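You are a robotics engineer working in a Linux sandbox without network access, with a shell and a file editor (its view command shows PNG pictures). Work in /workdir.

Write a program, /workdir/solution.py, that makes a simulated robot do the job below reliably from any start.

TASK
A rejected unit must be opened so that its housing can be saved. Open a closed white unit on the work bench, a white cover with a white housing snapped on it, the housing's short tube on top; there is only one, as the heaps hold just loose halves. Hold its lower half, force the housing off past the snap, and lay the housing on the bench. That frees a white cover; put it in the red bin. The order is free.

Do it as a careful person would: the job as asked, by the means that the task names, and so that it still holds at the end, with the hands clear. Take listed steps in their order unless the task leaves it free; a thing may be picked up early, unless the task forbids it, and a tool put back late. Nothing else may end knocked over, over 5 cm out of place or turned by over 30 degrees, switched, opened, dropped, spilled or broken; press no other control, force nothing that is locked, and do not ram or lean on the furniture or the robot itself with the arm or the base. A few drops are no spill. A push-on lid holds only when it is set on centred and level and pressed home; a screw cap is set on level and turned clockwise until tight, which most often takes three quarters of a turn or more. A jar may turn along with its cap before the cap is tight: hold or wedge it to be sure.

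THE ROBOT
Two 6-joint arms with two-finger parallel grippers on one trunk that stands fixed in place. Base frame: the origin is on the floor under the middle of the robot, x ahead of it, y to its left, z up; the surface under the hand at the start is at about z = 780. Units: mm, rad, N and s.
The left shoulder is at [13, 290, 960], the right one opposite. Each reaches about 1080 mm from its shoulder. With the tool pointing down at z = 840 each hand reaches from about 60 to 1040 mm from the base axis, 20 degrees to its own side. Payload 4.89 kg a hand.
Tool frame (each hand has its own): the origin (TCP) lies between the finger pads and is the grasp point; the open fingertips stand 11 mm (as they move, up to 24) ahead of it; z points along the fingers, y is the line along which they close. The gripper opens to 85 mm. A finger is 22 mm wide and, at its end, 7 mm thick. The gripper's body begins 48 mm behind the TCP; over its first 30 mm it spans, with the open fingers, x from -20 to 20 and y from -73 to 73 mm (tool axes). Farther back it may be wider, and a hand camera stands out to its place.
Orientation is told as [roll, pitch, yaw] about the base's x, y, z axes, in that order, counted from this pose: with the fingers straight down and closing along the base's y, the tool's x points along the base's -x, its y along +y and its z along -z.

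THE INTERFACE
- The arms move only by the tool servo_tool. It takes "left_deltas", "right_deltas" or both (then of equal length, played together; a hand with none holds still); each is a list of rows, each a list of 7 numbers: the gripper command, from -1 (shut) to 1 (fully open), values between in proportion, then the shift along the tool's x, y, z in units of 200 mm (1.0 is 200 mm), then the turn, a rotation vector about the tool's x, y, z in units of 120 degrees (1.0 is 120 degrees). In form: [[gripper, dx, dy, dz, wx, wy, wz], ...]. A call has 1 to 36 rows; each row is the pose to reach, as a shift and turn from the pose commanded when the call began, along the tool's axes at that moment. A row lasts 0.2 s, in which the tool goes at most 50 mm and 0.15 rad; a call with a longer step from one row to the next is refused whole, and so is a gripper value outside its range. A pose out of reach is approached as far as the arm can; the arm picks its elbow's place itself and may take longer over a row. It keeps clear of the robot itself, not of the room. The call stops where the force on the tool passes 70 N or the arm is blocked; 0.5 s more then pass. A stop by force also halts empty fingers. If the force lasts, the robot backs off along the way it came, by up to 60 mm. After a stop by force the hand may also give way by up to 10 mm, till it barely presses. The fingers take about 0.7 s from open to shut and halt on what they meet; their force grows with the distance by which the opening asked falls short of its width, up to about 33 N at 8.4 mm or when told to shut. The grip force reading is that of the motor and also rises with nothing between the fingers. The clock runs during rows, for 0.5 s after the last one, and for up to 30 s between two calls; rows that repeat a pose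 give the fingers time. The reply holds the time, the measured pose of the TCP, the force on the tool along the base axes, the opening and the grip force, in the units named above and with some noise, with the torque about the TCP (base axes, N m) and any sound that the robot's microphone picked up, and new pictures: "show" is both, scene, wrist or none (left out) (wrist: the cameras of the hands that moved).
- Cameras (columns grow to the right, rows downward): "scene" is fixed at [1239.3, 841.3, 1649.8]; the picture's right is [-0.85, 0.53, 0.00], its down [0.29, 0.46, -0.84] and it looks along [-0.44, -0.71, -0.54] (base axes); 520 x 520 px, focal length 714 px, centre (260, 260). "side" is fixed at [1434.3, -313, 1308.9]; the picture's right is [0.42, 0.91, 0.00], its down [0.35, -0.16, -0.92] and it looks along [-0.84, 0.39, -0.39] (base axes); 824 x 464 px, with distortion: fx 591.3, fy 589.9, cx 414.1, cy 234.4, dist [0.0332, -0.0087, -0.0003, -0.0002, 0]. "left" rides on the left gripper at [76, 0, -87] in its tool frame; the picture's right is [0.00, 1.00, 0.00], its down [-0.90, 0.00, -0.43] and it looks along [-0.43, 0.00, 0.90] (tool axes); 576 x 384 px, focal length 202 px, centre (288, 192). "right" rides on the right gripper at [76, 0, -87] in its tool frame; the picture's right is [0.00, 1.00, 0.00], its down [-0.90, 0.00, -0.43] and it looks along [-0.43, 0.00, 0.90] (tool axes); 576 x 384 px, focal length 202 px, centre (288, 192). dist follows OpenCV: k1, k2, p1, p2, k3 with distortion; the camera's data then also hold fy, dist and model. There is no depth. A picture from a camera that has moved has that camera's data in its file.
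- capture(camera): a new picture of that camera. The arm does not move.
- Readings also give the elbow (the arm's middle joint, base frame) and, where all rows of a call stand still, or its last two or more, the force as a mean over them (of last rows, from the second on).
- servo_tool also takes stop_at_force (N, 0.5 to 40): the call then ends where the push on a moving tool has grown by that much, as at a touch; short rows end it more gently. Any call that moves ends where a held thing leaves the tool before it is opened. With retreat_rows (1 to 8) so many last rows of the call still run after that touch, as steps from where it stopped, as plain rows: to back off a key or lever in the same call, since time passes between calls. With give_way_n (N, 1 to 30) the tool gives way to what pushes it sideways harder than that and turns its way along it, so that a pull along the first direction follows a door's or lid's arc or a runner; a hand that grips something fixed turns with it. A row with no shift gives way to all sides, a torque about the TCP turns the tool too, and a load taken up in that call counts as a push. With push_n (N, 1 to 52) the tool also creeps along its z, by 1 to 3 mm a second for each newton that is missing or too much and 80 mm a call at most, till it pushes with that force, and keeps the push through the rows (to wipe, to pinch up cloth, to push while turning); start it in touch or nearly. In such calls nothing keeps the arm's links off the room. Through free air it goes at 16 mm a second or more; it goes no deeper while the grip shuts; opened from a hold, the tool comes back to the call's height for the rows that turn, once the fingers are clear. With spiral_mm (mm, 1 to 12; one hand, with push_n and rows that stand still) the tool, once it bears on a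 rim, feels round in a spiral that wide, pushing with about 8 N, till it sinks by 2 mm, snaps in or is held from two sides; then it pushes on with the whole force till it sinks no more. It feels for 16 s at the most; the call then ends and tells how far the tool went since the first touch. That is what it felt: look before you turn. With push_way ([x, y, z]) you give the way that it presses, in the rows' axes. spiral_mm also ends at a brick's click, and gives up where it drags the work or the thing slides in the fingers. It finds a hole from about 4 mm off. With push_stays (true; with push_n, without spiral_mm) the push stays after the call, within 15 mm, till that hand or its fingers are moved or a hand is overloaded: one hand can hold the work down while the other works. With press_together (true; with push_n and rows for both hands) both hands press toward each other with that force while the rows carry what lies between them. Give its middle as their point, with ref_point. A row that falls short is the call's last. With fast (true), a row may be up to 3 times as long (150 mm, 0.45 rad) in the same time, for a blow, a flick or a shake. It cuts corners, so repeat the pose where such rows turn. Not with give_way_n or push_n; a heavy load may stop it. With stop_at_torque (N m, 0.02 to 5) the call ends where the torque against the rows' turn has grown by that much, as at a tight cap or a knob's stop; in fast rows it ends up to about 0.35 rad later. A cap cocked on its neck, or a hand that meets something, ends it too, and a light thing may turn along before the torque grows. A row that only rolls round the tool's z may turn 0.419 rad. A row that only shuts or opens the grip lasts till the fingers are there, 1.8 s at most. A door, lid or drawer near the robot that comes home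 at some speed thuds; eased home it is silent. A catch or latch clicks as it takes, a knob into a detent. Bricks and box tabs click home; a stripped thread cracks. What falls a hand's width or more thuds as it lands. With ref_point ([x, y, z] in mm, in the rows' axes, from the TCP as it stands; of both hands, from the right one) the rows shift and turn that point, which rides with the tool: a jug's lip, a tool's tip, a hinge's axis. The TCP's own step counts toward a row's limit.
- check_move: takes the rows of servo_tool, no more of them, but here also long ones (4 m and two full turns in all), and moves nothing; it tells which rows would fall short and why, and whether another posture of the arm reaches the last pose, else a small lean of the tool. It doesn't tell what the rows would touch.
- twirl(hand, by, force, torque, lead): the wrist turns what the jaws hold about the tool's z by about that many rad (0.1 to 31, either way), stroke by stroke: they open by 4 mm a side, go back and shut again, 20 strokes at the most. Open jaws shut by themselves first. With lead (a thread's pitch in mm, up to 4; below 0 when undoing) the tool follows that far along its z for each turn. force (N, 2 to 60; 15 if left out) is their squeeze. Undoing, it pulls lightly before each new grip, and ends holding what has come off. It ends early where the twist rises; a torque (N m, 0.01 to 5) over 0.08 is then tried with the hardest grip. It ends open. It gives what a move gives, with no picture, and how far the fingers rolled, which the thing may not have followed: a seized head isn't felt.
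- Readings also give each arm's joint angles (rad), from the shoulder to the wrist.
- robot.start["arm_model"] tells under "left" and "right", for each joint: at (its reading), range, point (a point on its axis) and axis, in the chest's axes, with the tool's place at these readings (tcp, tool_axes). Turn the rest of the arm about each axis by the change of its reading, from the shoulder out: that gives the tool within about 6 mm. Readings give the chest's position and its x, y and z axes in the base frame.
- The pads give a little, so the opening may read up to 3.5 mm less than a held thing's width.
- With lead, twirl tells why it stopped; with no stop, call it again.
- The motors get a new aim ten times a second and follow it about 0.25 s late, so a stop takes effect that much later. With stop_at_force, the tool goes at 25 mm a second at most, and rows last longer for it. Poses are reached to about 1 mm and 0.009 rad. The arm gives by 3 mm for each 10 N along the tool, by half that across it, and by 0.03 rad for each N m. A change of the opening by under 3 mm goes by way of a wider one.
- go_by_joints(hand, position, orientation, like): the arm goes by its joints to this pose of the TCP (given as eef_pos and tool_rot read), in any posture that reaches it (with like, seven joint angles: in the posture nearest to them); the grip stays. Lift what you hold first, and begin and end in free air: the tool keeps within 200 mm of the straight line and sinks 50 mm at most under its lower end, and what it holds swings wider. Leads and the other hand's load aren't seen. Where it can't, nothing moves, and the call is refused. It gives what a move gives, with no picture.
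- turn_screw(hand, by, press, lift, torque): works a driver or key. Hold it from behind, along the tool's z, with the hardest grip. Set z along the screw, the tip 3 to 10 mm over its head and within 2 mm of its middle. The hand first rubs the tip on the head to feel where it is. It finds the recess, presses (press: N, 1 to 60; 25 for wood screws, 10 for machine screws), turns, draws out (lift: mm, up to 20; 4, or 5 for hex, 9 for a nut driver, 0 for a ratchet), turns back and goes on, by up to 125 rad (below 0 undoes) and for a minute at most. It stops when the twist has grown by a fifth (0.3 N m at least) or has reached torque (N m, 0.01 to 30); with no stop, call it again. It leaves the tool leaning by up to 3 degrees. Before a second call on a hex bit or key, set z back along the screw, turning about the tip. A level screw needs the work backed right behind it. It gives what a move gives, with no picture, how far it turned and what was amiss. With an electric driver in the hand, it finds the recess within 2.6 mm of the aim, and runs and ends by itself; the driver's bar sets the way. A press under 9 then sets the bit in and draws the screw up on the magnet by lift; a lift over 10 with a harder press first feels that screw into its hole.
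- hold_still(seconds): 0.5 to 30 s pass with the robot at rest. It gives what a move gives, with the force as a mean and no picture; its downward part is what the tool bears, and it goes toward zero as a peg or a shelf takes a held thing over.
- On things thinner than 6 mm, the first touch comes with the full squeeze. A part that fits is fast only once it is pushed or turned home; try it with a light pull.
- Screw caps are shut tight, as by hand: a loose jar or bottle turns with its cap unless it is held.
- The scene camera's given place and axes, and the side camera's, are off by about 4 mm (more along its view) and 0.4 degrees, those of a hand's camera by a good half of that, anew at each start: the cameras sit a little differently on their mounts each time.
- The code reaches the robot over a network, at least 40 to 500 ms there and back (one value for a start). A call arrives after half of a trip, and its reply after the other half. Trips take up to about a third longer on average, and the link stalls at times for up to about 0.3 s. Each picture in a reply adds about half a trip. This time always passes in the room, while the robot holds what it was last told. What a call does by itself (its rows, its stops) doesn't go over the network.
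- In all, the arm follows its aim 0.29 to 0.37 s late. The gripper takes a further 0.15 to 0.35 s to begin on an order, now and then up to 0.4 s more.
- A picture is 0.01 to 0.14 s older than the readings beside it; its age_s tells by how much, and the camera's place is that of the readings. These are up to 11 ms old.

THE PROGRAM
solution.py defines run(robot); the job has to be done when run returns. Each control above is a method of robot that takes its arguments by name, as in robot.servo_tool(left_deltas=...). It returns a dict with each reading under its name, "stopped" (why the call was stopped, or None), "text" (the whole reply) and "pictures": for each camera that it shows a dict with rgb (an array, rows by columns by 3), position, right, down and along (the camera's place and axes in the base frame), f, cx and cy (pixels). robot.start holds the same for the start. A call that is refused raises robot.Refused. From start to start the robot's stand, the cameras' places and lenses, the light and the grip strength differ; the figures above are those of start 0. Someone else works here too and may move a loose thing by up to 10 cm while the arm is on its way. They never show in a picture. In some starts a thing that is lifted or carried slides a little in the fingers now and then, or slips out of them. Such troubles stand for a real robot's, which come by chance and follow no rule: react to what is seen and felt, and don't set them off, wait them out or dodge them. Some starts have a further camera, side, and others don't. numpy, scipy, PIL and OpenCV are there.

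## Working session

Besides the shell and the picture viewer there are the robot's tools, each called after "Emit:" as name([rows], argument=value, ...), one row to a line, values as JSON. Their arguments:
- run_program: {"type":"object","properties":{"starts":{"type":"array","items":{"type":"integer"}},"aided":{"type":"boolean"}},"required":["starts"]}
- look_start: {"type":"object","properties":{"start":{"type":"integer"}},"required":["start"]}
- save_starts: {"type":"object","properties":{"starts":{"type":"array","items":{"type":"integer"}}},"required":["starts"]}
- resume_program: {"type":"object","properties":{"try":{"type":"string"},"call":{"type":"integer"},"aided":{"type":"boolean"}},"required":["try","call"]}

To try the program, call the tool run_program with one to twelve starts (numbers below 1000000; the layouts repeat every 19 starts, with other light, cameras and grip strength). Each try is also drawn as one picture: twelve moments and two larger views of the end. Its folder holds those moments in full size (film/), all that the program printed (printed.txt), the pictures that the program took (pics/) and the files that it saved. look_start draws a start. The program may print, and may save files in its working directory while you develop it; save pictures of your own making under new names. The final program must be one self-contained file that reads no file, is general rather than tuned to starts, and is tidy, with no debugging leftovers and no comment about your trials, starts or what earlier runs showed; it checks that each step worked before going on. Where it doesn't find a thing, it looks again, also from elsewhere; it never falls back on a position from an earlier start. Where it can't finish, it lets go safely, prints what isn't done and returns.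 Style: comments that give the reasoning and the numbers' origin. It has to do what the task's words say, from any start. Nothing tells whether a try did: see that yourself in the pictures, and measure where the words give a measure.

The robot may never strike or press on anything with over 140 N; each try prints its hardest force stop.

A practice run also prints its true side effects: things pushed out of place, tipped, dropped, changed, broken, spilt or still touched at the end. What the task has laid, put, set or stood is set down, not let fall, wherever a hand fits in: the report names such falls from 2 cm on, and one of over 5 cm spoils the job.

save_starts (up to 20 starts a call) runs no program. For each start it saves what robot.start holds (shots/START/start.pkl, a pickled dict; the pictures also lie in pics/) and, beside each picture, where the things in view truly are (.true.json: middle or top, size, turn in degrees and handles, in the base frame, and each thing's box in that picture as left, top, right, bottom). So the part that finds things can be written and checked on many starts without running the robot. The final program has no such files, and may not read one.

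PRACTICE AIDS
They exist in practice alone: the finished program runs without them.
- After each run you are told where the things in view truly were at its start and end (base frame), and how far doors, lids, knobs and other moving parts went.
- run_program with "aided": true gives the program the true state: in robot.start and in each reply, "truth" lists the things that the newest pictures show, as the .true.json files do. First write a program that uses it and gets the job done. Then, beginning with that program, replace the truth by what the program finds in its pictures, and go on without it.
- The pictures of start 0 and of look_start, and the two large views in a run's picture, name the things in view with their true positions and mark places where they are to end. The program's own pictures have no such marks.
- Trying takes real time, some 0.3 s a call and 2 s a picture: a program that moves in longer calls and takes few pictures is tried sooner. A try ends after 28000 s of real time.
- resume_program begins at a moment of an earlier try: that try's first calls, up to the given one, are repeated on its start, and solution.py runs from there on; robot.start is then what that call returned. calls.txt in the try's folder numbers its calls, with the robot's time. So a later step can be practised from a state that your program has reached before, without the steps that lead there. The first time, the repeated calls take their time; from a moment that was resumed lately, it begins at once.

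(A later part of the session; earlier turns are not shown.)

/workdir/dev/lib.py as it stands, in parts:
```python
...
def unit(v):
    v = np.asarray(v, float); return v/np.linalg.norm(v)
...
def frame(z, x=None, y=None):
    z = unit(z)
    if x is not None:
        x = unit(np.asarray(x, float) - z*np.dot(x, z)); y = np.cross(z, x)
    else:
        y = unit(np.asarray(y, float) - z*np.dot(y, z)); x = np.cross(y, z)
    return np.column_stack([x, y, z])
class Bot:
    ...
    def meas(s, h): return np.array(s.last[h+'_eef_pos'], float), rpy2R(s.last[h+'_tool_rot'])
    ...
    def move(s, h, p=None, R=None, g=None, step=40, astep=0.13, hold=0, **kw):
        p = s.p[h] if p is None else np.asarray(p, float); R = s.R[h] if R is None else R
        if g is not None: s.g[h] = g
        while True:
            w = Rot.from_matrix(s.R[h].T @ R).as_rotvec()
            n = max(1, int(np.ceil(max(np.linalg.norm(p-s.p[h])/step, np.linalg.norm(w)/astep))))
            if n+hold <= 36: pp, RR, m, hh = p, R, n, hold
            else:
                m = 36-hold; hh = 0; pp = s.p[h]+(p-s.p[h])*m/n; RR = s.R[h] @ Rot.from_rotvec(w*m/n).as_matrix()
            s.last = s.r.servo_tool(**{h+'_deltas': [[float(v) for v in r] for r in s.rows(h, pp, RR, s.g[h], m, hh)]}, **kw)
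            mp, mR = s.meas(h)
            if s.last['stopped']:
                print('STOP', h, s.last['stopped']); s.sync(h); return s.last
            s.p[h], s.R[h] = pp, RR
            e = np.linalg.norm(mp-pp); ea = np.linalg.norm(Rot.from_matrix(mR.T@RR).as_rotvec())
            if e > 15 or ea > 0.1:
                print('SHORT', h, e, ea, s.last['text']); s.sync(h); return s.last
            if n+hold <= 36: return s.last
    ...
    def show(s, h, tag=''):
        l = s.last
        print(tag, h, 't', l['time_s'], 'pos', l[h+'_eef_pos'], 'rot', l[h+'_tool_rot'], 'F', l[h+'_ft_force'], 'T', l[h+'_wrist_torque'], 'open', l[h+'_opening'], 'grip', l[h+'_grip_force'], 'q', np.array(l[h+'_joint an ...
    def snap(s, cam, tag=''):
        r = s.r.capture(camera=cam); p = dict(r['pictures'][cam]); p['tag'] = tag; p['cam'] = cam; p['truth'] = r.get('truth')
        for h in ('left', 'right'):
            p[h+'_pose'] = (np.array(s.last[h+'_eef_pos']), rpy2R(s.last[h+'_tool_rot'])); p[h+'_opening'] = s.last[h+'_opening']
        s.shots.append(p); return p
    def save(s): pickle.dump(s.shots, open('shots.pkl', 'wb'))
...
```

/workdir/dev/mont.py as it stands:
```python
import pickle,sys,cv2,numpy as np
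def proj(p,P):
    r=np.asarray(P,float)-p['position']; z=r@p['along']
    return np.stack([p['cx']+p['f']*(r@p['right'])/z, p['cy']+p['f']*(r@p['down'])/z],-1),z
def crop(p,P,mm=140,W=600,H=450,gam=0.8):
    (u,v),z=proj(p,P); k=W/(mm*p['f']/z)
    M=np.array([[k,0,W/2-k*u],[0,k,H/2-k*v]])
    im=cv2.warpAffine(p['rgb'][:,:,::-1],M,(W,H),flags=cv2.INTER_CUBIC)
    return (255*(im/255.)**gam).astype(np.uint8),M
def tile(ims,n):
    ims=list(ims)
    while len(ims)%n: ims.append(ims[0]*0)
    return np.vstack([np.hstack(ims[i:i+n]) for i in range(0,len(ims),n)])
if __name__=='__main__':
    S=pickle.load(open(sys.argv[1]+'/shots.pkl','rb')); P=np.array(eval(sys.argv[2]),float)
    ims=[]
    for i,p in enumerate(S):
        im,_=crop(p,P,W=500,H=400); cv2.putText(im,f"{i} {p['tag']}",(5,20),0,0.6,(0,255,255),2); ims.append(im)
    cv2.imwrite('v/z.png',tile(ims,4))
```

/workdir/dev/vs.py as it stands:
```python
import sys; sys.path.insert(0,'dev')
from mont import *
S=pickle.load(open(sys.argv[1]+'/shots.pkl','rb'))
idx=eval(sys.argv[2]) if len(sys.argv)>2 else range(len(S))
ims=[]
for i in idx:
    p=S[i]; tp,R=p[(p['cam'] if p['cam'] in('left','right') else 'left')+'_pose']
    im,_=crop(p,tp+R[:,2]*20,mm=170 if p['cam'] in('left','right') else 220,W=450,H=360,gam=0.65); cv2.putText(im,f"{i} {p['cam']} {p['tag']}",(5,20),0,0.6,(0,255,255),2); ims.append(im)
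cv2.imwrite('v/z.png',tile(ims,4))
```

Emit:
run_program(starts=[0], aided=true)

```text
start 0: the program ran to its end; ended at 46 s after 37 calls; force stops 0; side effects: belt cover is still touched; belt housing is still touched; picture: runs/004_start0/film.png
truly, at the start (base frame, mm): plastic cover middle [641.0, -157.0, 789.0], turned -89.0 degrees; reject bin middle [950.0, 115.0, 842.0], turned -90.0 degrees; spray bottle trigger middle [820.0, -354.0, 1005.0], turned to -0.0 degrees (shut 0.0, open 20.0); plastic housing middle [645.0, -147.0, 814.0], turned -89.0 degrees
truly, at the end (base frame, mm): plastic cover middle [601.0, -16.0, 843.0], turned -89.0 degrees; reject bin middle [950.0, 115.0, 842.0], turned -90.0 degrees; plastic housing middle [600.0, -54.0, 889.0], turned -89.0 degrees; empty tape core middle [780.0, 0.0, 785.0], turned -90.0 degrees; lot card middle [835.0, -105.0, 781.0], turned -87.0 degrees; rubber stamp middle [900.0, -10.0, 819.0], turned -90.0 degrees; ink pad middle [829.0, -250.0, 784.0], turned -90.0 degrees; ink pad lid middle [903.0, -250.0, 783.0], turned to -0.0 degrees (shut 180.0, open 0.0); spray bottle trigger middle [820.0, -354.0, 1005.0], turned to -0.0 degrees (shut 0.0, open 20.0); spray bottle middle [820.0, -390.0, 915.0], turned -90.0 degrees; black pawl middle [940.0, 245.0, 788.0], turned -120.0 degrees; black pawl middle [951.0, 235.0, 786.0], turned -125.0 degrees; black pawl middle [963.0, 231.0, 785.0], turned -113.0 degrees
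truly, parts that move: spray bottle trigger turns from 0 (shut) to 20 (open) degrees: -0 at the start, -0 to -0 on the way, -0 at the end; ink pad lid turns from 180 (shut) to 0 (open) degrees: -0 at the start, -0 to -0 on the way, -0 at the end
8  0.8  -1.4 ]
 left t 18.8 pos [600.6, -1.9, 851.6] rot [0.0, -0.776, -1.567] F [0.8, 0.1, -0.6] T [0.0, 0.01, 0.02] open 84.9 grip 0.1 q [ 0.21  0.6   0.    1.87  2.68  0.81 -1.28]
err [-0.08 -2.3  -0.1 ]
err [ 0.02  0.74 -0.61]
 left t 22.4 pos [600.5, 0.5, 853.6] rot [-0.002, -0.776, -1.572] F [-1.6, 1.5, 0.2] T [-0.02, -0.01, -0.01] open 64.1 grip 32.9 q [ 0.21  0.59  0.    1.87  2.66  0.81 -1.29]
 right t 22.4 pos [600.3, -40.5, 881.6] rot [-0.002, -0.785, 1.569] F [2.0, -0.9, -0.4] T [-0.04, -0.06, -0.09] open 25.2 grip 32.7 q [ 0.13  0.5   0.    1.92  2.56  0.79 -1.38]
shut [('plastic cover', [601.0, -15.0, 843.0], -89.0, 45), ('plastic housing', [600.0, -31.0, 866.0], -89.0, 45)]
2 R [0.5  0.72 1.98] [ 2.8  -1.78 -2.33] L [0.02 0.81 0.59] [-2.6   1.42  1.98] 64.1 25.2 []
4 R [0.6  0.66 3.18] [ 3.69 -0.31 -5.38] L [0.02 0.54 1.72] [-2.69 -0.76  4.46] 64.1 25.2 []
6 R [0.51 0.66 3.74] [ 3.59 -0.53 -7.29] L [-0.08  0.54  2.29] [-3.49 -1.11  5.53] 64.1 25.2 []
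8 R [0.31 0.38 5.02] [ 2.08  1.44 -9.13] L [-0.38  0.4   3.28] [-2.08 -1.72  9.84] 64.1 25.2 []
10 R [-0.09  1.02  5.79] [  2.78   1.07 -12.31] L [-0.37  1.05  4.2 ] [-2.68 -0.79 11.89] 64.1 25.2 []
12 R [ 1.02 -0.14 12.37] [-0.5  -0.85  0.29] L [ 0.12  0.53 -0.26] [-1.    0.14  0.43] 64.1 25.2 ['heard: pop']
14 R [ 0.42 -0.28 13.51] [-0.4  -0.21 -0.21] L [ 0.02  0.6  -0.19] [ 0.7  -0.63  0.07] 64.1 25.2 []
16 R [ 0.82  0.59 15.91] [ 0.5  -0.85 -0.42] L [ 0.02  0.6  -0.19] [ 0.   -0.28  0.57] 64.1 25.2 []
18 R [ 0.03  0.38 17.25] [-0.   -0.22 -0.92] L [ 0.02  0.6  -0.19] [-0.5  -0.29 -0.56] 64.1 25.2 []
20 R [ 0.53  0.61 19.44] [-0.2   0.    0.85] L [ 0.02  0.6  -0.19] [0.2  0.5  0.07] 64.1 25.2 []
22 R [ 0.93  0.33 21.  ] [0.6  0.   0.56] L [ 0.02  0.6  -0.19] [ 0.3  -0.99  0.43] 64.1 25.2 []
24 R [ 0.14  1.19 23.12] [ 0.1  -0.14 -0.42] L [ 0.12  0.6  -0.19] [ 0.1  -0.43 -0.42] 64.1 25.2 []
26 R [ 0.04  0.43 25.88] [-0.3   0.35  0.07] L [ 0.02  0.6  -0.19] [-0.4   0.07  0.35] 64.1 25.2 []
28 R [-0.56  0.22 27.22] [-0.6  -0.78 -0.91] L [ 0.02  0.6  -0.19] [-0.4  -0.42  0.  ] 64.1 25.2 []
30 R [-0.15  0.45 29.7 ] [-0.2   0.84 -0.71] L [ 0.02  0.53 -0.26] [-0.6   0.35 -0.64] 64.1 25.2 []
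32 R [-0.65  0.74 30.97] [-0.6  -0.57 -0.28] L [ 0.02  0.6  -0.19] [ 0.2  -0.21 -0.35] 64.1 25.2 []
34 R [-0.25  0.76 33.65] [-0.4  -0.21 -0.21] L [ 0.02  0.6  -0.19] [ 1.   -0.07 -0.35] 64.1 25.2 []
after [('plastic cover', [601.0, -16.0, 843.0], -89.0, 45), ('plastic housing', [600.0, -54.0, 889.0], -89.0, 45)]
```

```bash
cd /workdir; python3 dev/vs.py runs/004_start0 "[0,1,2,3,4,6,7,8]"
```

```text
(no output)
```

View /workdir/v/z.png

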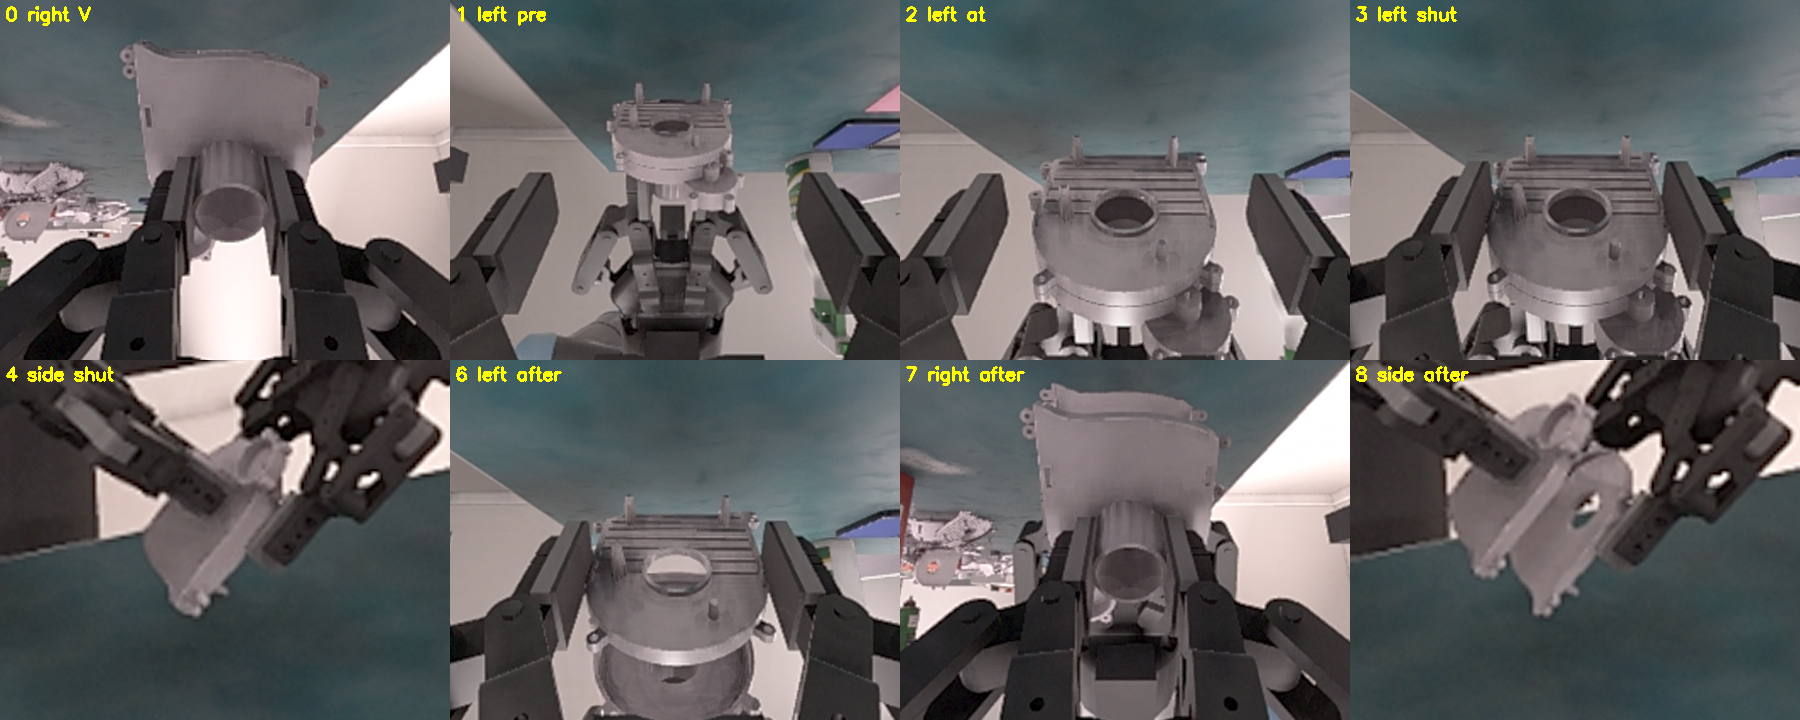

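```bash
cd /workdir; cat > dev/e4.py <<'EOF'
def run(robot):
    b = Bot(robot)
    def tr(tag):
        p=b.snap('scene',tag); print(tag,[(t['name'],t['centre'],t['yaw'],t['tilt']) for t in p['truth'] if t['name'] in('plastic cover','plastic housing') and t['centre'][1]<200])
    try:
        R=frame([0,0,-1],x=[0,-1,0])
        b.move('right',[620,-150,850],R)
        b.move('right',[620,-150,825],R)
        r=b.move('right',[620,-150,808],R,step=3,stop_at_force=3); b.show('right'); print(r['text'].split('\n')[-3:])
        b.move('right',g=0.1,hold=2); b.move('right',[620,-150,900]); b.snap('right','laid'); tr('laid')
        b.move('right',[520,-250,1000])
        RL=frame([0,0,-1],x=[0,1,0])
        b.move('left',[650,80,990],RL); b.show('left')
        b.move('left',[780,115,1000],RL); b.snap('left','a')
        b.move('left',[920,115,1000],RL); b.snap('left','b'); b.show('left')
        b.move('left',[920,100,870],RL); b.snap('left','c'); b.show('left'); tr('in'); b.snap('side')
        r=b.move('left',[920,100,825],RL,step=3,stop_at_force=3); b.show('left'); tr('touch')
        r=b.move('left',g=1,hold=3); print(r['text']); b.snap('left','d'); tr('let go')
        b.move('left',[920,100,1000]); b.snap('left','e')
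    finally:
        b.save()
EOF
cat dev/lib.py dev/e4.py > solution.py
```

```text
(no output)
```

Emit:
resume_program(try="runs/004_start0", call=33, aided=true)

```text
start 0: the program ran to its end; ended at 71 s after 24 calls; force stops 0; side effects: none; picture: runs/005_start0/film.png
truly, at the start (base frame, mm): plastic cover middle [641.0, -157.0, 789.0], turned -89.0 degrees; reject bin middle [950.0, 115.0, 842.0], turned -90.0 degrees; spray bottle trigger middle [820.0, -354.0, 1005.0], turned to -0.0 degrees (shut 0.0, open 20.0); plastic housing middle [645.0, -147.0, 814.0], turned -89.0 degrees
truly, at the end (base frame, mm): plastic cover middle [924.0, 142.0, 793.0], turned -87.0 degrees; reject bin middle [950.0, 115.0, 842.0], turned -90.0 degrees; rubber stamp middle [900.0, -10.0, 819.0], turned -90.0 degrees; black pawl middle [945.0, 232.0, 782.0], turned 160.0 degrees; black pawl middle [950.0, 235.0, 786.0], turned -125.0 degrees; black pawl middle [963.0, 231.0, 785.0], turned -114.0 degrees; black pawl middle [975.0, 229.0, 783.0], turned 118.0 degrees; black pawl middle [940.0, 245.0, 788.0], turned -121.0 degrees; black pawl middle [988.0, 227.0, 785.0], turned 151.0 degrees; black pawl middle [989.0, 234.0, 788.0], turned -165.0 degrees; black pawl middle [1004.0, 232.0, 785.0], turned 90.0 degrees; black pawl middle [1019.0, 229.0, 786.0], turned -5.0 degrees; empty tape core middle [780.0, 0.0, 785.0], turned -90.0 degrees; open plastic bag middle [997.0, 255.0, 794.0]; black pawl middle [1034.0, 234.0, 786.0], turned -100.0 degrees; black pawl middle [1021.0, 253.0, 788.0], turned -80.0 degrees
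truly, parts that move: spray bottle trigger turns from 0 (shut) to 20 (open) degrees: -0 at the start, -0 to -0 on the way, -0 at the end; ink pad lid turns from 180 (shut) to 0 (open) degrees: -0 at the start, -0 to -0 on the way, -0 at the end
0, 1.0]]
 left t 61.6 pos [911.5, 105.4, 902.3] rot [0.005, -0.003, -1.572] F [-0.3, 0.0, -0.5] T [0.01, -0.02, 0.0] open 63.9 grip 32.4 q [ 0.21  1.33  0.    0.03  1.37  1.57 -1.37]
in [('plastic cover', [911.0, 102.0, 884.0], -36.0, 89)]
STOP left stopped in row 23 (left hand): the force on the tool changed by as much as was asked; the commanded pose now lies on the row's line, as far along as the tool got
 left t 67.4 pos [916.8, 98.0, 842.5] rot [0.005, -0.003, -1.572] F [-1.2, 0.2, 0.2] T [-0.02, -0.04, 0.01] open 63.9 grip 32.5 q [ 0.21  1.33  0.    0.19  1.52  1.57 -1.36]
touch [('plastic cover', [917.0, 94.0, 824.0], -36.0, 89)]
time_s: 69.5
left_eef_pos: [916.2, 98.5, 842.3]
left_tool_rot: [-0.002, 0.0, -1.572]
left_ft_force: [0.0, -0.1, -0.1]
left_mean force: [-0.06, 0.03, 0.11]
left_wrist_torque: [-0.03, 0.01, 0.03]
left_opening: 85.4
left_grip_force: 0.1
left_joint angles: [0.213, 1.344, 0.0, 0.152, 1.494, 1.571, -1.36]
left_elbow: [462.4, 328.0, 1057.5]
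right_eef_pos: [520.3, -252.0, 1002.3]
right_tool_rot: [0.0, 0.0, 1.574]
right_ft_force: [0.8, 0.6, 0.2]
right_mean force: [0.21, -0.01, -0.08]
right_wrist_torque: [0.02, 0.03, -0.03]
right_opening: 47.2
right_grip_force: 0.0
right_joint angles: [0.073, 0.012, 0.0, 1.925, 1.937, 1.571, -1.503]
right_elbow: [61.4, -413.0, 1386.7]
left joints allow a turn about the tool's z of: [1.571, -4.363]
chest position: [-0.1, -0.2, 960.0]
chest axes: [[1.0, 0.0, 0.0], [0.0, 1.0, 0.0], [0.0, 0.0, 1.0]]
let go [('plastic cover', [924.0, 142.0, 793.0], -87.0, 13)]
SHORT left 126.70264401345382 0.0028284268890438878 time_s: 70.9
left_eef_pos: [915.0, 99.0, 873.4]
left_tool_rot: [0.007, -0.005, -1.572]
left_ft_force: [0.1, -0.4, -0.2]
left_wrist_torque: [-0.02, 0.04, -0.01]
left_opening: 85.4
left_grip_force: 0.1
left_joint angles: [0.211, 1.351, 0.0, 0.059, 1.417, 1.567, -1.361]
left_elbow: [465.7, 325.1, 1050.5]
left hand out of reach, approached as far as the arm can: row 1 (row 1: joint 3 at its end (1 is at the shoulder); short by 9.0 mm and 0.0 rad)
right_eef_pos: [520.2, -251.9, 1002.4]
right_tool_rot: [0.0, 0.0, 1.574]
right_ft_force: [0.3, -0.8, 0.1]
right_wrist_torque: [-0.04, 0.02, 0.03]
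right_opening: 47.2
right_grip_force: 0.1
right_joint angles: [0.073, 0.012, 0.0, 1.925, 1.937, 1.571, -1.503]
right_elbow: [61.4, -413.0, 1386.7]
left joints allow a turn about the tool's z of: [1.571, -4.363]
chest position: [-0.2, -0.2, 960.0]
chest axes: [[1.0, 0.0, 0.0001], [0.0, 1.0, 0.0], [-0.0001, 0.0, 1.0]]
```

```bash
cd /workdir; grep -E '^ (right|left)|^STOP|^SHORT|^laid' runs/005_start0/printed.txt | cut -c1-220; python3 -c "
import sys; sys.path.insert(0,'dev')
from mont import *
S=pickle.load(open('runs/005_start0/shots.pkl','rb'))
ims=[]
for i in [0,2,3,5,6,8]:
    p=S[i]
    im=cv2.resize(p['rgb'][:,:,::-1],(576,384)) if p['cam'] in ('left','right') else crop(p,[920,110,870],mm=450,W=576,H=384)[0]
    im=(255*(im/255.)**0.7).astype(np.uint8); cv2.putText(im,f\"{i} {p['tag']}\",(5,20),0,0.6,(0,255,255),2); ims.append(im)
cv2.imwrite('v/z.png',tile(ims,3))
"
```

```text
STOP right stopped in row 6 (right hand): the force on the tool changed by as much as was asked; the commanded pose now lies on the row's line, as far along as the tool got
 right t 49.7 pos [620.1, -150.6, 814.7] rot [0.0, 0.0, 1.574] F [0.7, -0.1, 0.5] T [0.02, 0.0, -0.03] open 25.6 grip 32.7 q [ 0.23  0.54  0.    1.78  2.32  1.57 -1.34]
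laid [('plastic cover', [600.0, -15.0, 843.0], -89.0, 45), ('plastic housing', [620.0, -154.0, 797.0], -89.0, 0)]
 left t 56.7 pos [651.1, 81.2, 990.2] rot [0.0, 0.0, -1.572] F [-0.1, -0.3, -0.1] T [-0.01, 0.04, 0.02] open 63.9 grip 33.1 q [ 0.32  0.47  0.    1.38  1.85  1.57 -1.25]
SHORT left 36.08725536806588 0.0045668554958512644 time_s: 60.0
 left t 60.0 pos [884.0, 115.2, 997.5] rot [0.004, 0.0, -1.573] F [-0.7, -0.3, 0.2] T [0.01, -0.01, -0.01] open 63.9 grip 32.4 q [ 0.2   1.2   0.    0.04  1.25  1.57 -1.37]
SHORT left 33.83341543503992 0.00595237357963923 time_s: 61.6
 left t 61.6 pos [911.5, 105.4, 902.3] rot [0.005, -0.003, -1.572] F [-0.3, 0.0, -0.5] T [0.01, -0.02, 0.0] open 63.9 grip 32.4 q [ 0.21  1.33  0.    0.03  1.37  1.57 -1.37]
STOP left stopped in row 23 (left hand): the force on the tool changed by as much as was asked; the commanded pose now lies on the row's line, as far along as the tool got
 left t 67.4 pos [916.8, 98.0, 842.5] rot [0.005, -0.003, -1.572] F [-1.2, 0.2, 0.2] T [-0.02, -0.04, 0.01] open 63.9 grip 32.5 q [ 0.21  1.33  0.    0.19  1.52  1.57 -1.36]
SHORT left 126.70264401345382 0.0028284268890438878 time_s: 70.9
```

View /workdir/v/z.png

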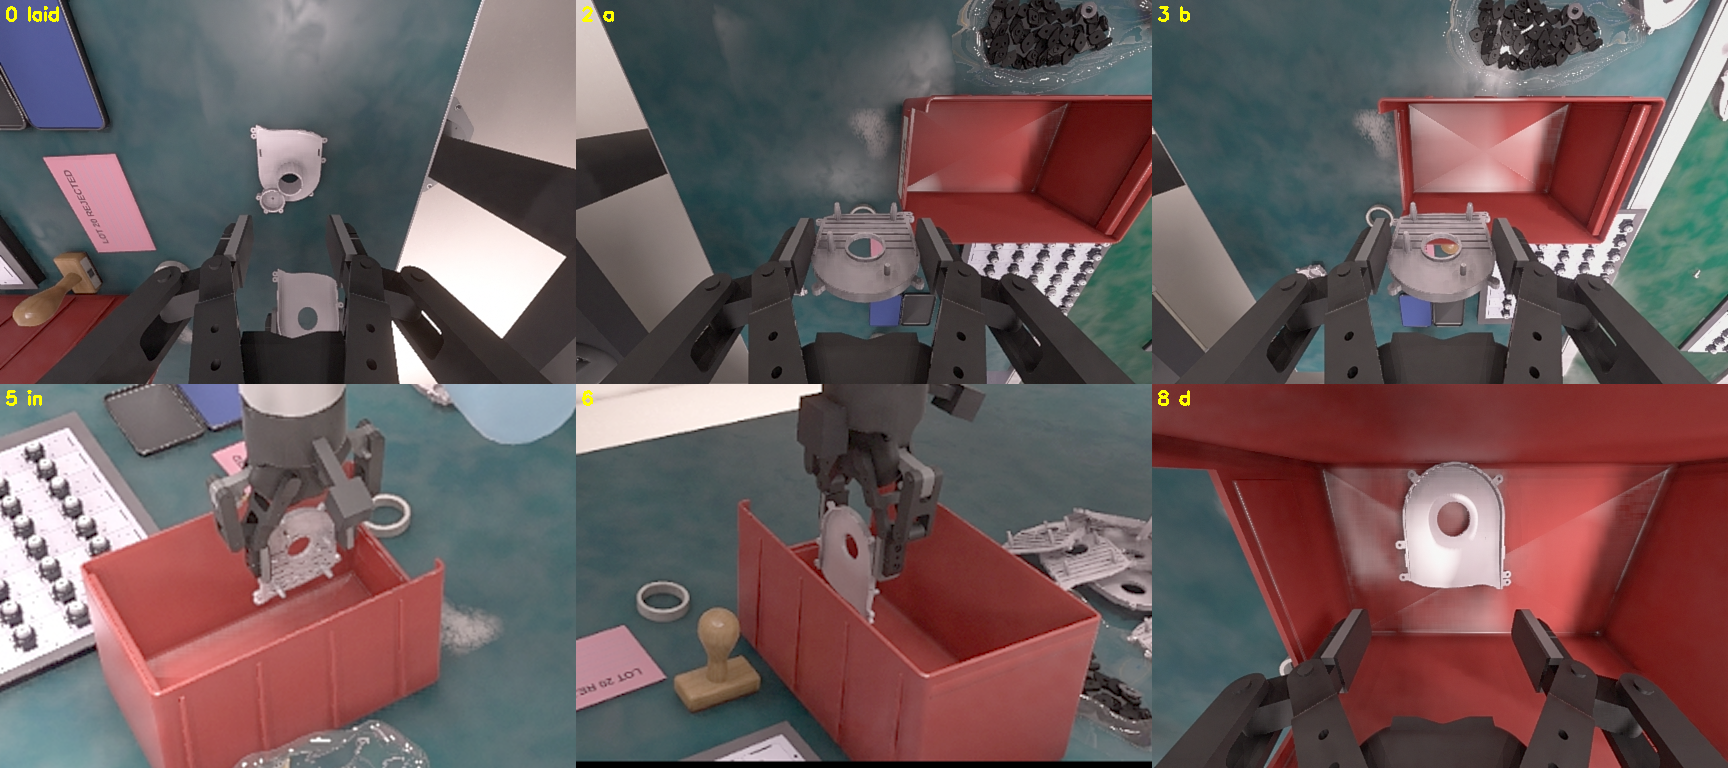

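```bash
cd /workdir; cat > dev/e5.py <<'EOF'
def run(robot):
    b = Bot(robot)
    off={455:-44.5,504:-42.0,508:-49.0,524:-50.7}[int(round(robot.start['left_eef_pos'][0]))]
    T = np.array([646.75,-140.8,829.8]); n = unit([0.137,0.165,0.977])
    u = unit([0.99,-0.012,-0.137]); u=unit(u-n*(u@n)); v = np.cross(n,u)
    b.move('left', [500, 250, 1050])
    R = frame(-n, x=-v)
    b.move('right', T+n*60, R, g=0.1)
    b.move('right', T+n*2, R, step=15, hold=1)
    b.move('right', g=-1, hold=3)
    tp,tR=b.meas('right'); Tin=tR.T@(T-tp); Rin=tR.T@np.column_stack([u,v,n])
    b.move('right', T+n*2+[0,0,40], step=15)
    W = np.array([600,-40,880.])
    n = unit([0,-1,1]); u=np.array([1.,0,0]); v=np.cross(n,u)
    b.move('right', W, frame(-n, x=-v), hold=2)
    def rel():
        tp,tR=b.meas('right'); return (tR@Rin).T@(b.meas('left')[0]-tp-tR@Tin)
    tp,tR=b.meas('right'); T=tp+tR@Tin; u,v,n=(tR@Rin).T
    RL=frame(-v,x=-n); G=T+v*8.6+n*off
    b.move('left', T+v*80-n*57, RL, g=0.08)
    b.move('left', T+v*32-n*57, RL, hold=1)
    r=b.move('left', T+v*32-n*42, RL, step=1.5, stop_at_force=3); print('touch',rel(),np.array([u,v,n])@r['left_ft_force'],r['left_opening'])
    r=b.move('left', b.p['left']+n*2.5, hold=3); print('touch',rel(),np.array([u,v,n])@r['left_mean force'],r['left_wrist_torque'])
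    b.move('left', T+v*32-n*56); b.move('left',g=1,hold=1)
    b.move('left', G, RL, step=15, hold=3); print('rel',rel())
    b.move('left', b.p['left']+n*(off-rel()[2]), hold=3); print('rel',rel())
    b.move('left', g=-1, hold=3); print('rel',rel())
    p0=b.p['right'].copy()
    for d in range(4,41,4):
        r=b.move('right', p0+n*d, hold=2)
        print(d, rel(), np.array([u,v,n])@r['right_mean force'], r['left_opening'], r['right_opening'], [l for l in r['text'].split('\n') if not l.startswith(('left','right','chest','time'))])
        if abs(r['right_mean force']@n)<2 and d>4: break
EOF
sed -i "s/print('STOP', h, s.last\['stopped'\])/print('STOP', h, s.last['stopped'][:70])/; s/print('SHORT', h, e, ea, s.last\['text'\])/print('SHORT', h, e, ea)/" dev/lib.py
cat dev/lib.py dev/e5.py > solution.py
```

```text
(no output)
```

Emit:
run_program(starts=[0,3,6,9], aided=true)

```text
start 0: the program ran to its end; ended at 34 s after 19 calls; force stops 0; side effects: belt cover is still touched; belt housing is still touched; picture: runs/006_start0/film.png
truly, at the start (base frame, mm): plastic cover middle [641.0, -157.0, 789.0], turned -89.0 degrees; reject bin middle [950.0, 115.0, 842.0], turned -90.0 degrees; spray bottle trigger middle [820.0, -354.0, 1005.0], turned to -0.0 degrees (shut 0.0, open 20.0); plastic housing middle [645.0, -147.0, 814.0], turned -89.0 degrees
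truly, at the end (base frame, mm): plastic cover middle [600.0, -16.0, 843.0], turned -89.0 degrees; reject bin middle [950.0, 115.0, 842.0], turned -90.0 degrees; plastic housing middle [600.0, -41.0, 878.0], turned -89.0 degrees; empty tape core middle [780.0, 0.0, 785.0], turned -90.0 degrees; lot card middle [835.0, -105.0, 781.0], turned -87.0 degrees; rubber stamp middle [900.0, -10.0, 819.0], turned -90.0 degrees; ink pad middle [829.0, -250.0, 784.0], turned -90.0 degrees; ink pad lid middle [903.0, -250.0, 783.0], turned to -0.0 degrees (shut 180.0, open 0.0); spray bottle trigger middle [820.0, -354.0, 1005.0], turned to -0.0 degrees (shut 0.0, open 20.0); spray bottle middle [820.0, -390.0, 915.0], turned -90.0 degrees; black pawl middle [940.0, 245.0, 788.0], turned -120.0 degrees; black pawl middle [951.0, 235.0, 786.0], turned -125.0 degrees; black pawl middle [963.0, 231.0, 785.0], turned -113.0 degrees
truly, parts that move: spray bottle trigger turns from 0 (shut) to 20 (open) degrees: -0 at the start, -0 to -0 on the way, -0 at the end; ink pad lid turns from 180 (shut) to 0 (open) degrees: -0 at the start, -0 to -0 on the way, -0 at the end
STOP left stopped in row 6 (left hand): the force on the tool changed by as much
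touch [  0.08  32.1  -51.91] [ 0.3  -0.57 -0.42] 46.6
touch [ -0.11  31.82 -51.68] [-0.29 -0.28 -3.77] [0.05, -0.04, 0.01]
rel [ -0.04   9.72 -42.98]
rel [  0.35   8.44 -44.96]
rel [ -0.79   8.84 -45.16]
4 [ -0.59   8.7  -45.16] [ 1.31  0.39 -5.14] 64.0 25.2 []
8 [ -0.79   9.06 -44.95] [ 1.66  0.81 -8.73] 64.0 25.2 []
12 [ -0.79   8.91 -44.8 ] [  2.72   0.23 -14.77] 64.0 25.2 []
16 [ -1.01   8.47 -60.5 ] [ 0.27  0.22 -0.18] 64.0 25.2 ['heard: pop']

start 3: the program ran to its end; ended at 41 s after 25 calls; force stops 0; side effects: belt housing is still touched; belt cover was dropped, not set down; plastic cover was let fall 6 cm into its place; picture: runs/006_start3/film.png
truly, at the start (base frame, mm): plastic cover middle [641.0, -157.0, 789.0], turned -89.0 degrees; reject bin middle [950.0, 115.0, 842.0], turned -90.0 degrees; spray bottle trigger middle [820.0, -354.0, 1005.0], turned to -0.0 degrees (shut 0.0, open 20.0)
truly, at the end (base frame, mm): plastic cover middle [590.0, -57.0, 789.0], turned -124.0 degrees; reject bin middle [950.0, 115.0, 842.0], turned -90.0 degrees; plastic housing middle [601.0, -60.0, 885.0], turned -85.0 degrees; empty tape core middle [780.0, 0.0, 785.0], turned -90.0 degrees; lot card middle [835.0, -105.0, 781.0], turned -87.0 degrees; rubber stamp middle [900.0, -10.0, 819.0], turned -90.0 degrees; ink pad middle [829.0, -250.0, 784.0], turned -90.0 degrees; spray bottle trigger middle [820.0, -354.0, 1005.0], turned to -0.0 degrees (shut 0.0, open 20.0); ink pad lid middle [903.0, -250.0, 783.0], turned to -0.0 degrees (shut 180.0, open 0.0); spray bottle middle [820.0, -390.0, 915.0], turned -90.0 degrees; black pawl middle [940.0, 245.0, 788.0], turned -120.0 degrees; black pawl middle [951.0, 235.0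, 786.0], turned -125.0 degrees; black pawl middle [963.0, 231.0, 785.0], turned -113.0 degrees
truly, parts that move: spray bottle trigger turns from 0 (shut) to 20 (open) degrees: -0 at the start, -0 to -0 on the way, -0 at the end; ink pad lid turns from 180 (shut) to 0 (open) degrees: -0 at the start, -0 to -0 on the way, -0 at the end
STOP left stopped in row 1 (left hand): the force on the tool changed by as much
touch [ -1.68  34.74 -59.23] [-0.6  -0.85  0.71] 46.4
touch [ -1.89  34.16 -57.96] [-1.47  0.88 -1.67] [0.0, 0.02, -0.03]
rel [ -1.15  10.67 -43.24]
rel [ -1.05  11.29 -42.31]
rel [  2.59  13.5  -41.74]
4 [  2.84  13.61 -41.94] [-4.12 -3.67 -3.8 ] 67.9 25.5 []
8 [  2.85  13.68 -42.  ] [-3.72 -3.6  -9.54] 67.9 25.5 []
12 [  2.77  13.23 -43.16] [ -2.    -2.16 -13.45] 67.3 25.5 []
16 [  2.32  12.81 -44.53] [ -2.78  -1.36 -17.46] 67.0 25.5 []
20 [  1.54  12.62 -53.29] [ -2.47  -0.84 -11.82] 62.1 25.1 []
24 [  1.64  12.76 -53.29] [ -1.21  -1.   -16.72] 62.1 25.1 []
28 [  1.9   12.51 -53.46] [ -0.48   0.03 -22.3 ] 62.1 25.1 []
32 [  1.5   11.99 -53.77] [ -0.26   1.46 -27.36] 62.1 25.1 []
36 [  1.8   11.53 -54.3 ] [ -0.39   2.09 -31.36] 62.1 25.8 []
STOP right stopped in row 3 (left hand): the held thing left the tool; the comman
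40 [ -1.29  11.25 -83.25] [ -0.05   0.6  -15.6 ] 16.6 25.1 ['heard: pop', 'stopped in row 3 (left hand): the held thing left the tool; the commanded pose is now the measured one']

start 6: the program ran to its end; ended at 40 s after 19 calls; force stops 0; side effects: belt cover is still touched; belt housing is still touched; picture: runs/006_start6/film.png
truly, at the start (base frame, mm): plastic cover middle [641.0, -157.0, 789.0], turned -89.0 degrees; reject bin middle [950.0, 115.0, 842.0], turned -90.0 degrees; spray bottle trigger middle [820.0, -353.0, 1005.0], turned to -0.0 degrees (shut 0.0, open 20.0); plastic housing middle [645.0, -147.0, 814.0], turned -89.0 degrees
truly, at the end (base frame, mm): plastic cover middle [601.0, -15.0, 842.0], turned -89.0 degrees; reject bin middle [950.0, 115.0, 842.0], turned -90.0 degrees; plastic housing middle [600.0, -40.0, 877.0], turned -89.0 degrees; empty tape core middle [780.0, 0.0, 785.0], turned -90.0 degrees; lot card middle [835.0, -105.0, 781.0], turned -87.0 degrees; rubber stamp middle [900.0, -10.0, 819.0], turned -90.0 degrees; ink pad middle [829.0, -250.0, 784.0], turned -90.0 degrees; ink pad lid middle [903.0, -250.0, 783.0], turned to -0.0 degrees (shut 180.0, open 0.0); spray bottle trigger middle [820.0, -353.0, 1005.0], turned to -0.0 degrees (shut 0.0, open 20.0); spray bottle middle [820.0, -390.0, 915.0], turned -90.0 degrees; plastic cover middle [855.0, 367.0, 805.0], turned -71.0 degrees
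truly, parts that move: spray bottle trigger turns from 0 (shut) to 20 (open) degrees: -0 at the start, -0 to -0 on the way, -0 at the end; ink pad lid turns from 180 (shut) to 0 (open) degrees: -0 at the start, -0 to -0 on the way, -0 at the end
STOP left stopped in row 6 (left hand): the force on the tool changed by as much
touch [ -0.42  31.33 -51.78] [-0.1  -0.07 -0.64] 46.5
touch [ -0.23  31.05 -51.5 ] [ 0.33  0.38 -3.97] [0.05, 0.09, 0.07]
rel [  1.77   9.16 -49.16]
rel [  1.77   9.08 -49.09]
rel [  0.32   9.65 -48.95]
4 [  0.92   9.56 -48.94] [ 1.28 -0.58 -5.21] 63.9 25.4 []
8 [  0.52   9.39 -49.31] [  2.36   0.21 -10.57] 63.9 25.4 []
12 [  1.01   9.32 -49.52] [  2.95   0.04 -14.76] 63.9 25.4 []
16 [  1.48   9.13 -65.01] [-0.02 -0.23 -0.14] 63.9 25.4 ['heard: pop']

start 9: the program ran to its end; ended at 39 s after 19 calls; force stops 0; side effects: belt cover is still touched; belt housing is still touched; picture: runs/006_start9/film.png
truly, at the start (base frame, mm): plastic cover middle [641.0, -157.0, 789.0], turned -89.0 degrees; reject bin middle [950.0, 115.0, 842.0], turned -90.0 degrees; spray bottle trigger middle [820.0, -354.0, 1005.0], turned to -0.0 degrees (shut 0.0, open 20.0); plastic housing middle [645.0, -147.0, 814.0], turned -89.0 degrees; spray bottle middle [820.0, -390.0, 915.0], turned -90.0 degrees
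truly, at the end (base frame, mm): plastic cover middle [600.0, -16.0, 841.0], turned -89.0 degrees; reject bin middle [950.0, 115.0, 842.0], turned -90.0 degrees; plastic housing middle [600.0, -43.0, 876.0], turned -90.0 degrees; empty tape core middle [780.0, 0.0, 785.0], turned -90.0 degrees; lot card middle [835.0, -105.0, 781.0], turned -87.0 degrees; rubber stamp middle [900.0, -10.0, 819.0], turned -90.0 degrees; ink pad middle [829.0, -250.0, 784.0], turned -90.0 degrees; ink pad lid middle [903.0, -250.0, 783.0], turned to -0.0 degrees (shut 180.0, open 0.0); spray bottle trigger middle [820.0, -354.0, 1005.0], turned to -0.0 degrees (shut 0.0, open 20.0); spray bottle middle [820.0, -390.0, 915.0], turned -90.0 degrees; black pawl middle [945.0, 232.0, 782.0], turned 159.0 degrees; black pawl middle [929.0, 257.0, 782.0], turned -14.0 degrees; black pawl middle [940.0, 245.0, 788.0], turned -120.0 degrees; black pawl middle [951.0, 235.0, 786.0], turned -125.0 degrees; black pawl middle [963.0, 231.0, 785.0], turned -113.0 degrees; black pawl middle [953.0, 248.0, 782.0], turned 84.0 degrees
truly, parts that move: spray bottle trigger turns from 0 (shut) to 20 (open) degrees: -0 at the start, -0 to -0 on the way, -0 at the end; ink pad lid turns from 180 (shut) to 0 (open) degrees: -0 at the start, -0 to -0 on the way, -0 at the end
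STOP left stopped in row 7 (left hand): the force on the tool changed by as much
touch [ -0.12  32.39 -51.9 ] [-0.21  0.01 -1.13] 46.3
touch [ -0.43  32.14 -51.39] [-0.54  0.51 -3.27] [0.07, 0.04, -0.02]
rel [ -0.04   8.77 -50.99]
rel [ -0.04   8.63 -50.99]
rel [ -0.44   8.77 -50.99]
4 [ -0.54   8.91 -51.13] [ 0.89  0.48 -4.7 ] 64.1 25.3 []
8 [ -0.45   8.77 -51.41] [  2.95   0.75 -10.91] 64.1 25.3 []
12 [ -0.21   8.53 -63.37] [ 0.7  -0.29 -3.57] 64.1 25.3 ['heard: pop']
16 [ -0.43   9.   -67.46] [ 0.03 -0.18 -0.16] 64.1 25.3 []
```

```bash
cd /workdir; cat runs/006_start3/calls.txt | head -14; ls runs/006_start3/film; python3 -c "
import cv2,glob,numpy as np,sys
sys.path.insert(0,'dev')
from mont import *
fs=sorted(glob.glob('runs/006_start3/film/*.png'))
ims=[cv2.imread(f) for f in fs]; print(ims[0].shape)
cv2.imwrite('v/z.png',tile([cv2.resize(i,(480,int(480*i.shape[0]/i.shape[1]))) for i in ims[2:10]],4))
"
```

```text
1 1.5 s servo_tool
2 5.0 s servo_tool
3 6.7 s servo_tool
4 8.8 s servo_tool
5 10.0 s servo_tool
6 12.7 s servo_tool
7 16.2 s servo_tool
8 17.5 s servo_tool
9 18.3 s servo_tool
10 19.8 s servo_tool
11 20.6 s servo_tool
12 22.3 s servo_tool
13 24.0 s servo_tool
14 25.5 s servo_tool
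00_0s.png
01_7s.png
02_7s.png
03_13s.png
04_18s.png
05_24s.png
06_24s.png
07_30s.png
08_36s.png
09_41s.png
10_41s.png
11_41s.png
(400, 640, 3)
```

View /workdir/v/z.png

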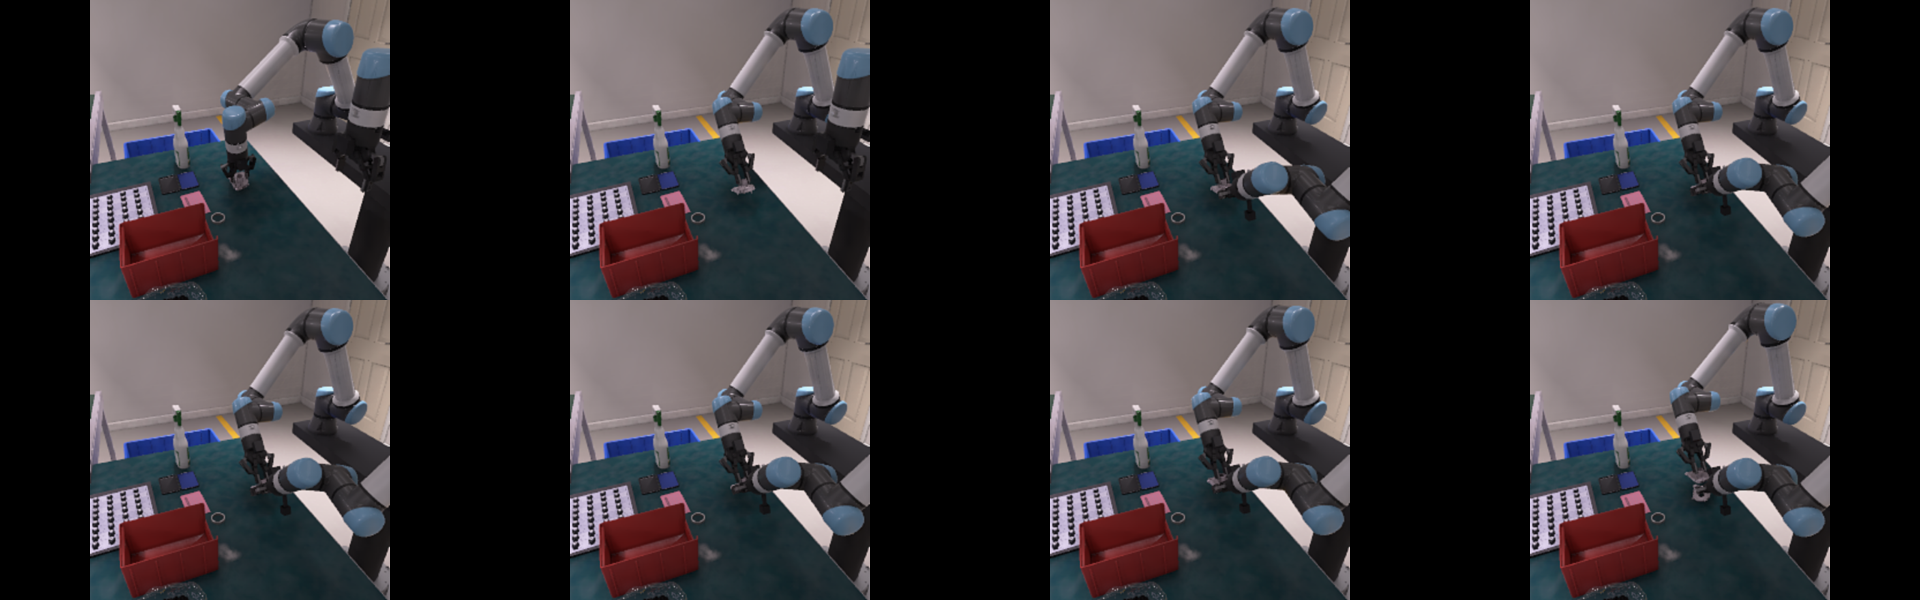

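```bash
cd /workdir; cat > dev/e6.py <<'EOF'
def run(robot):
    b = Bot(robot)
    b.show('right'); b.show('left')
    b.snap('right'); b.snap('left'); p=b.snap('side'); b.snap('scene')
    print([(t['name'],t['centre'],t['yaw'],t['tilt']) for t in b.shots[0]['truth']+p['truth'] if t['name'] in('plastic cover','plastic housing') and t['centre'][1]<200])
    b.save()
EOF
cat dev/lib.py dev/e6.py > solution.py
```

```text
(no output)
```

Emit:
resume_program(try="runs/006_start3", call=7, aided=true)

```text
start 3: the program ran to its end; ended at 16 s after 4 calls; force stops 0; side effects: belt housing is still touched; picture: runs/007_start3/film.png
truly, at the start (base frame, mm): plastic cover middle [641.0, -157.0, 789.0], turned -89.0 degrees; reject bin middle [950.0, 115.0, 842.0], turned -90.0 degrees; spray bottle trigger middle [820.0, -354.0, 1005.0], turned to -0.0 degrees (shut 0.0, open 20.0)
truly, at the end (base frame, mm): plastic cover middle [600.0, -19.0, 832.0], turned -94.0 degrees; reject bin middle [950.0, 115.0, 842.0], turned -90.0 degrees; plastic housing middle [600.0, -28.0, 858.0], turned -94.0 degrees; empty tape core middle [780.0, 0.0, 785.0], turned -90.0 degrees; lot card middle [835.0, -105.0, 781.0], turned -87.0 degrees; rubber stamp middle [900.0, -10.0, 819.0], turned -90.0 degrees; ink pad middle [829.0, -250.0, 784.0], turned -90.0 degrees; ink pad lid middle [903.0, -250.0, 783.0], turned to -0.0 degrees (shut 180.0, open 0.0); black pawl middle [940.0, 245.0, 788.0], turned -120.0 degrees; spray bottle trigger middle [820.0, -354.0, 1005.0], turned to -0.0 degrees (shut 0.0, open 20.0); black pawl middle [951.0, 235.0, 786.0], turned -125.0 degrees; plastic cover middle [855.0, 367.0, 805.0], turned -71.0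 degrees; spray bottle middle [820.0, -390.0, 915.0], turned -90.0 degrees; black pawl middle [963.0, 231.0, 785.0], turned -113.0 degrees; plastic cover middle [900.0, 366.0, 809.0], turned -25.0 degrees
truly, parts that move: spray bottle trigger turns from 0 (shut) to 20 (open) degrees: -0 at the start, -0 to -0 on the way, -0 at the end; ink pad lid turns from 180 (shut) to 0 (open) degrees: -0 at the start, -0 to -0 on the way, -0 at the end
 right t 15.9 pos [600.5, -39.8, 879.5] rot [0.002, -0.785, 1.569] F [-0.3, 0.0, 0.5] T [0.01, 0.01, 0.02] open 25.4 grip 39.1 q [ 0.14  0.5   0.    1.92  2.56  0.79 -1.38]
 left t 15.9 pos [600.4, 58.3, 894.4] rot [-0.005, -0.787, -1.569] F [0.5, 0.6, -0.4] T [-0.03, -0.03, -0.01] open 46.3 grip 0.0 q [ 0.1   0.46  0.    1.92  2.48  0.79 -1.43]
[('plastic cover', [600.0, -19.0, 832.0], -94.0, 31), ('plastic housing', [600.0, -28.0, 858.0], -94.0, 31), ('plastic cover', [600.0, -19.0, 832.0], -94.0, 31), ('plastic housing', [600.0, -28.0, 858.0], -94.0, 31)]
```

```bash
cd /workdir; python3 dev/vs.py runs/007_start3
```

```text
(no output)
```

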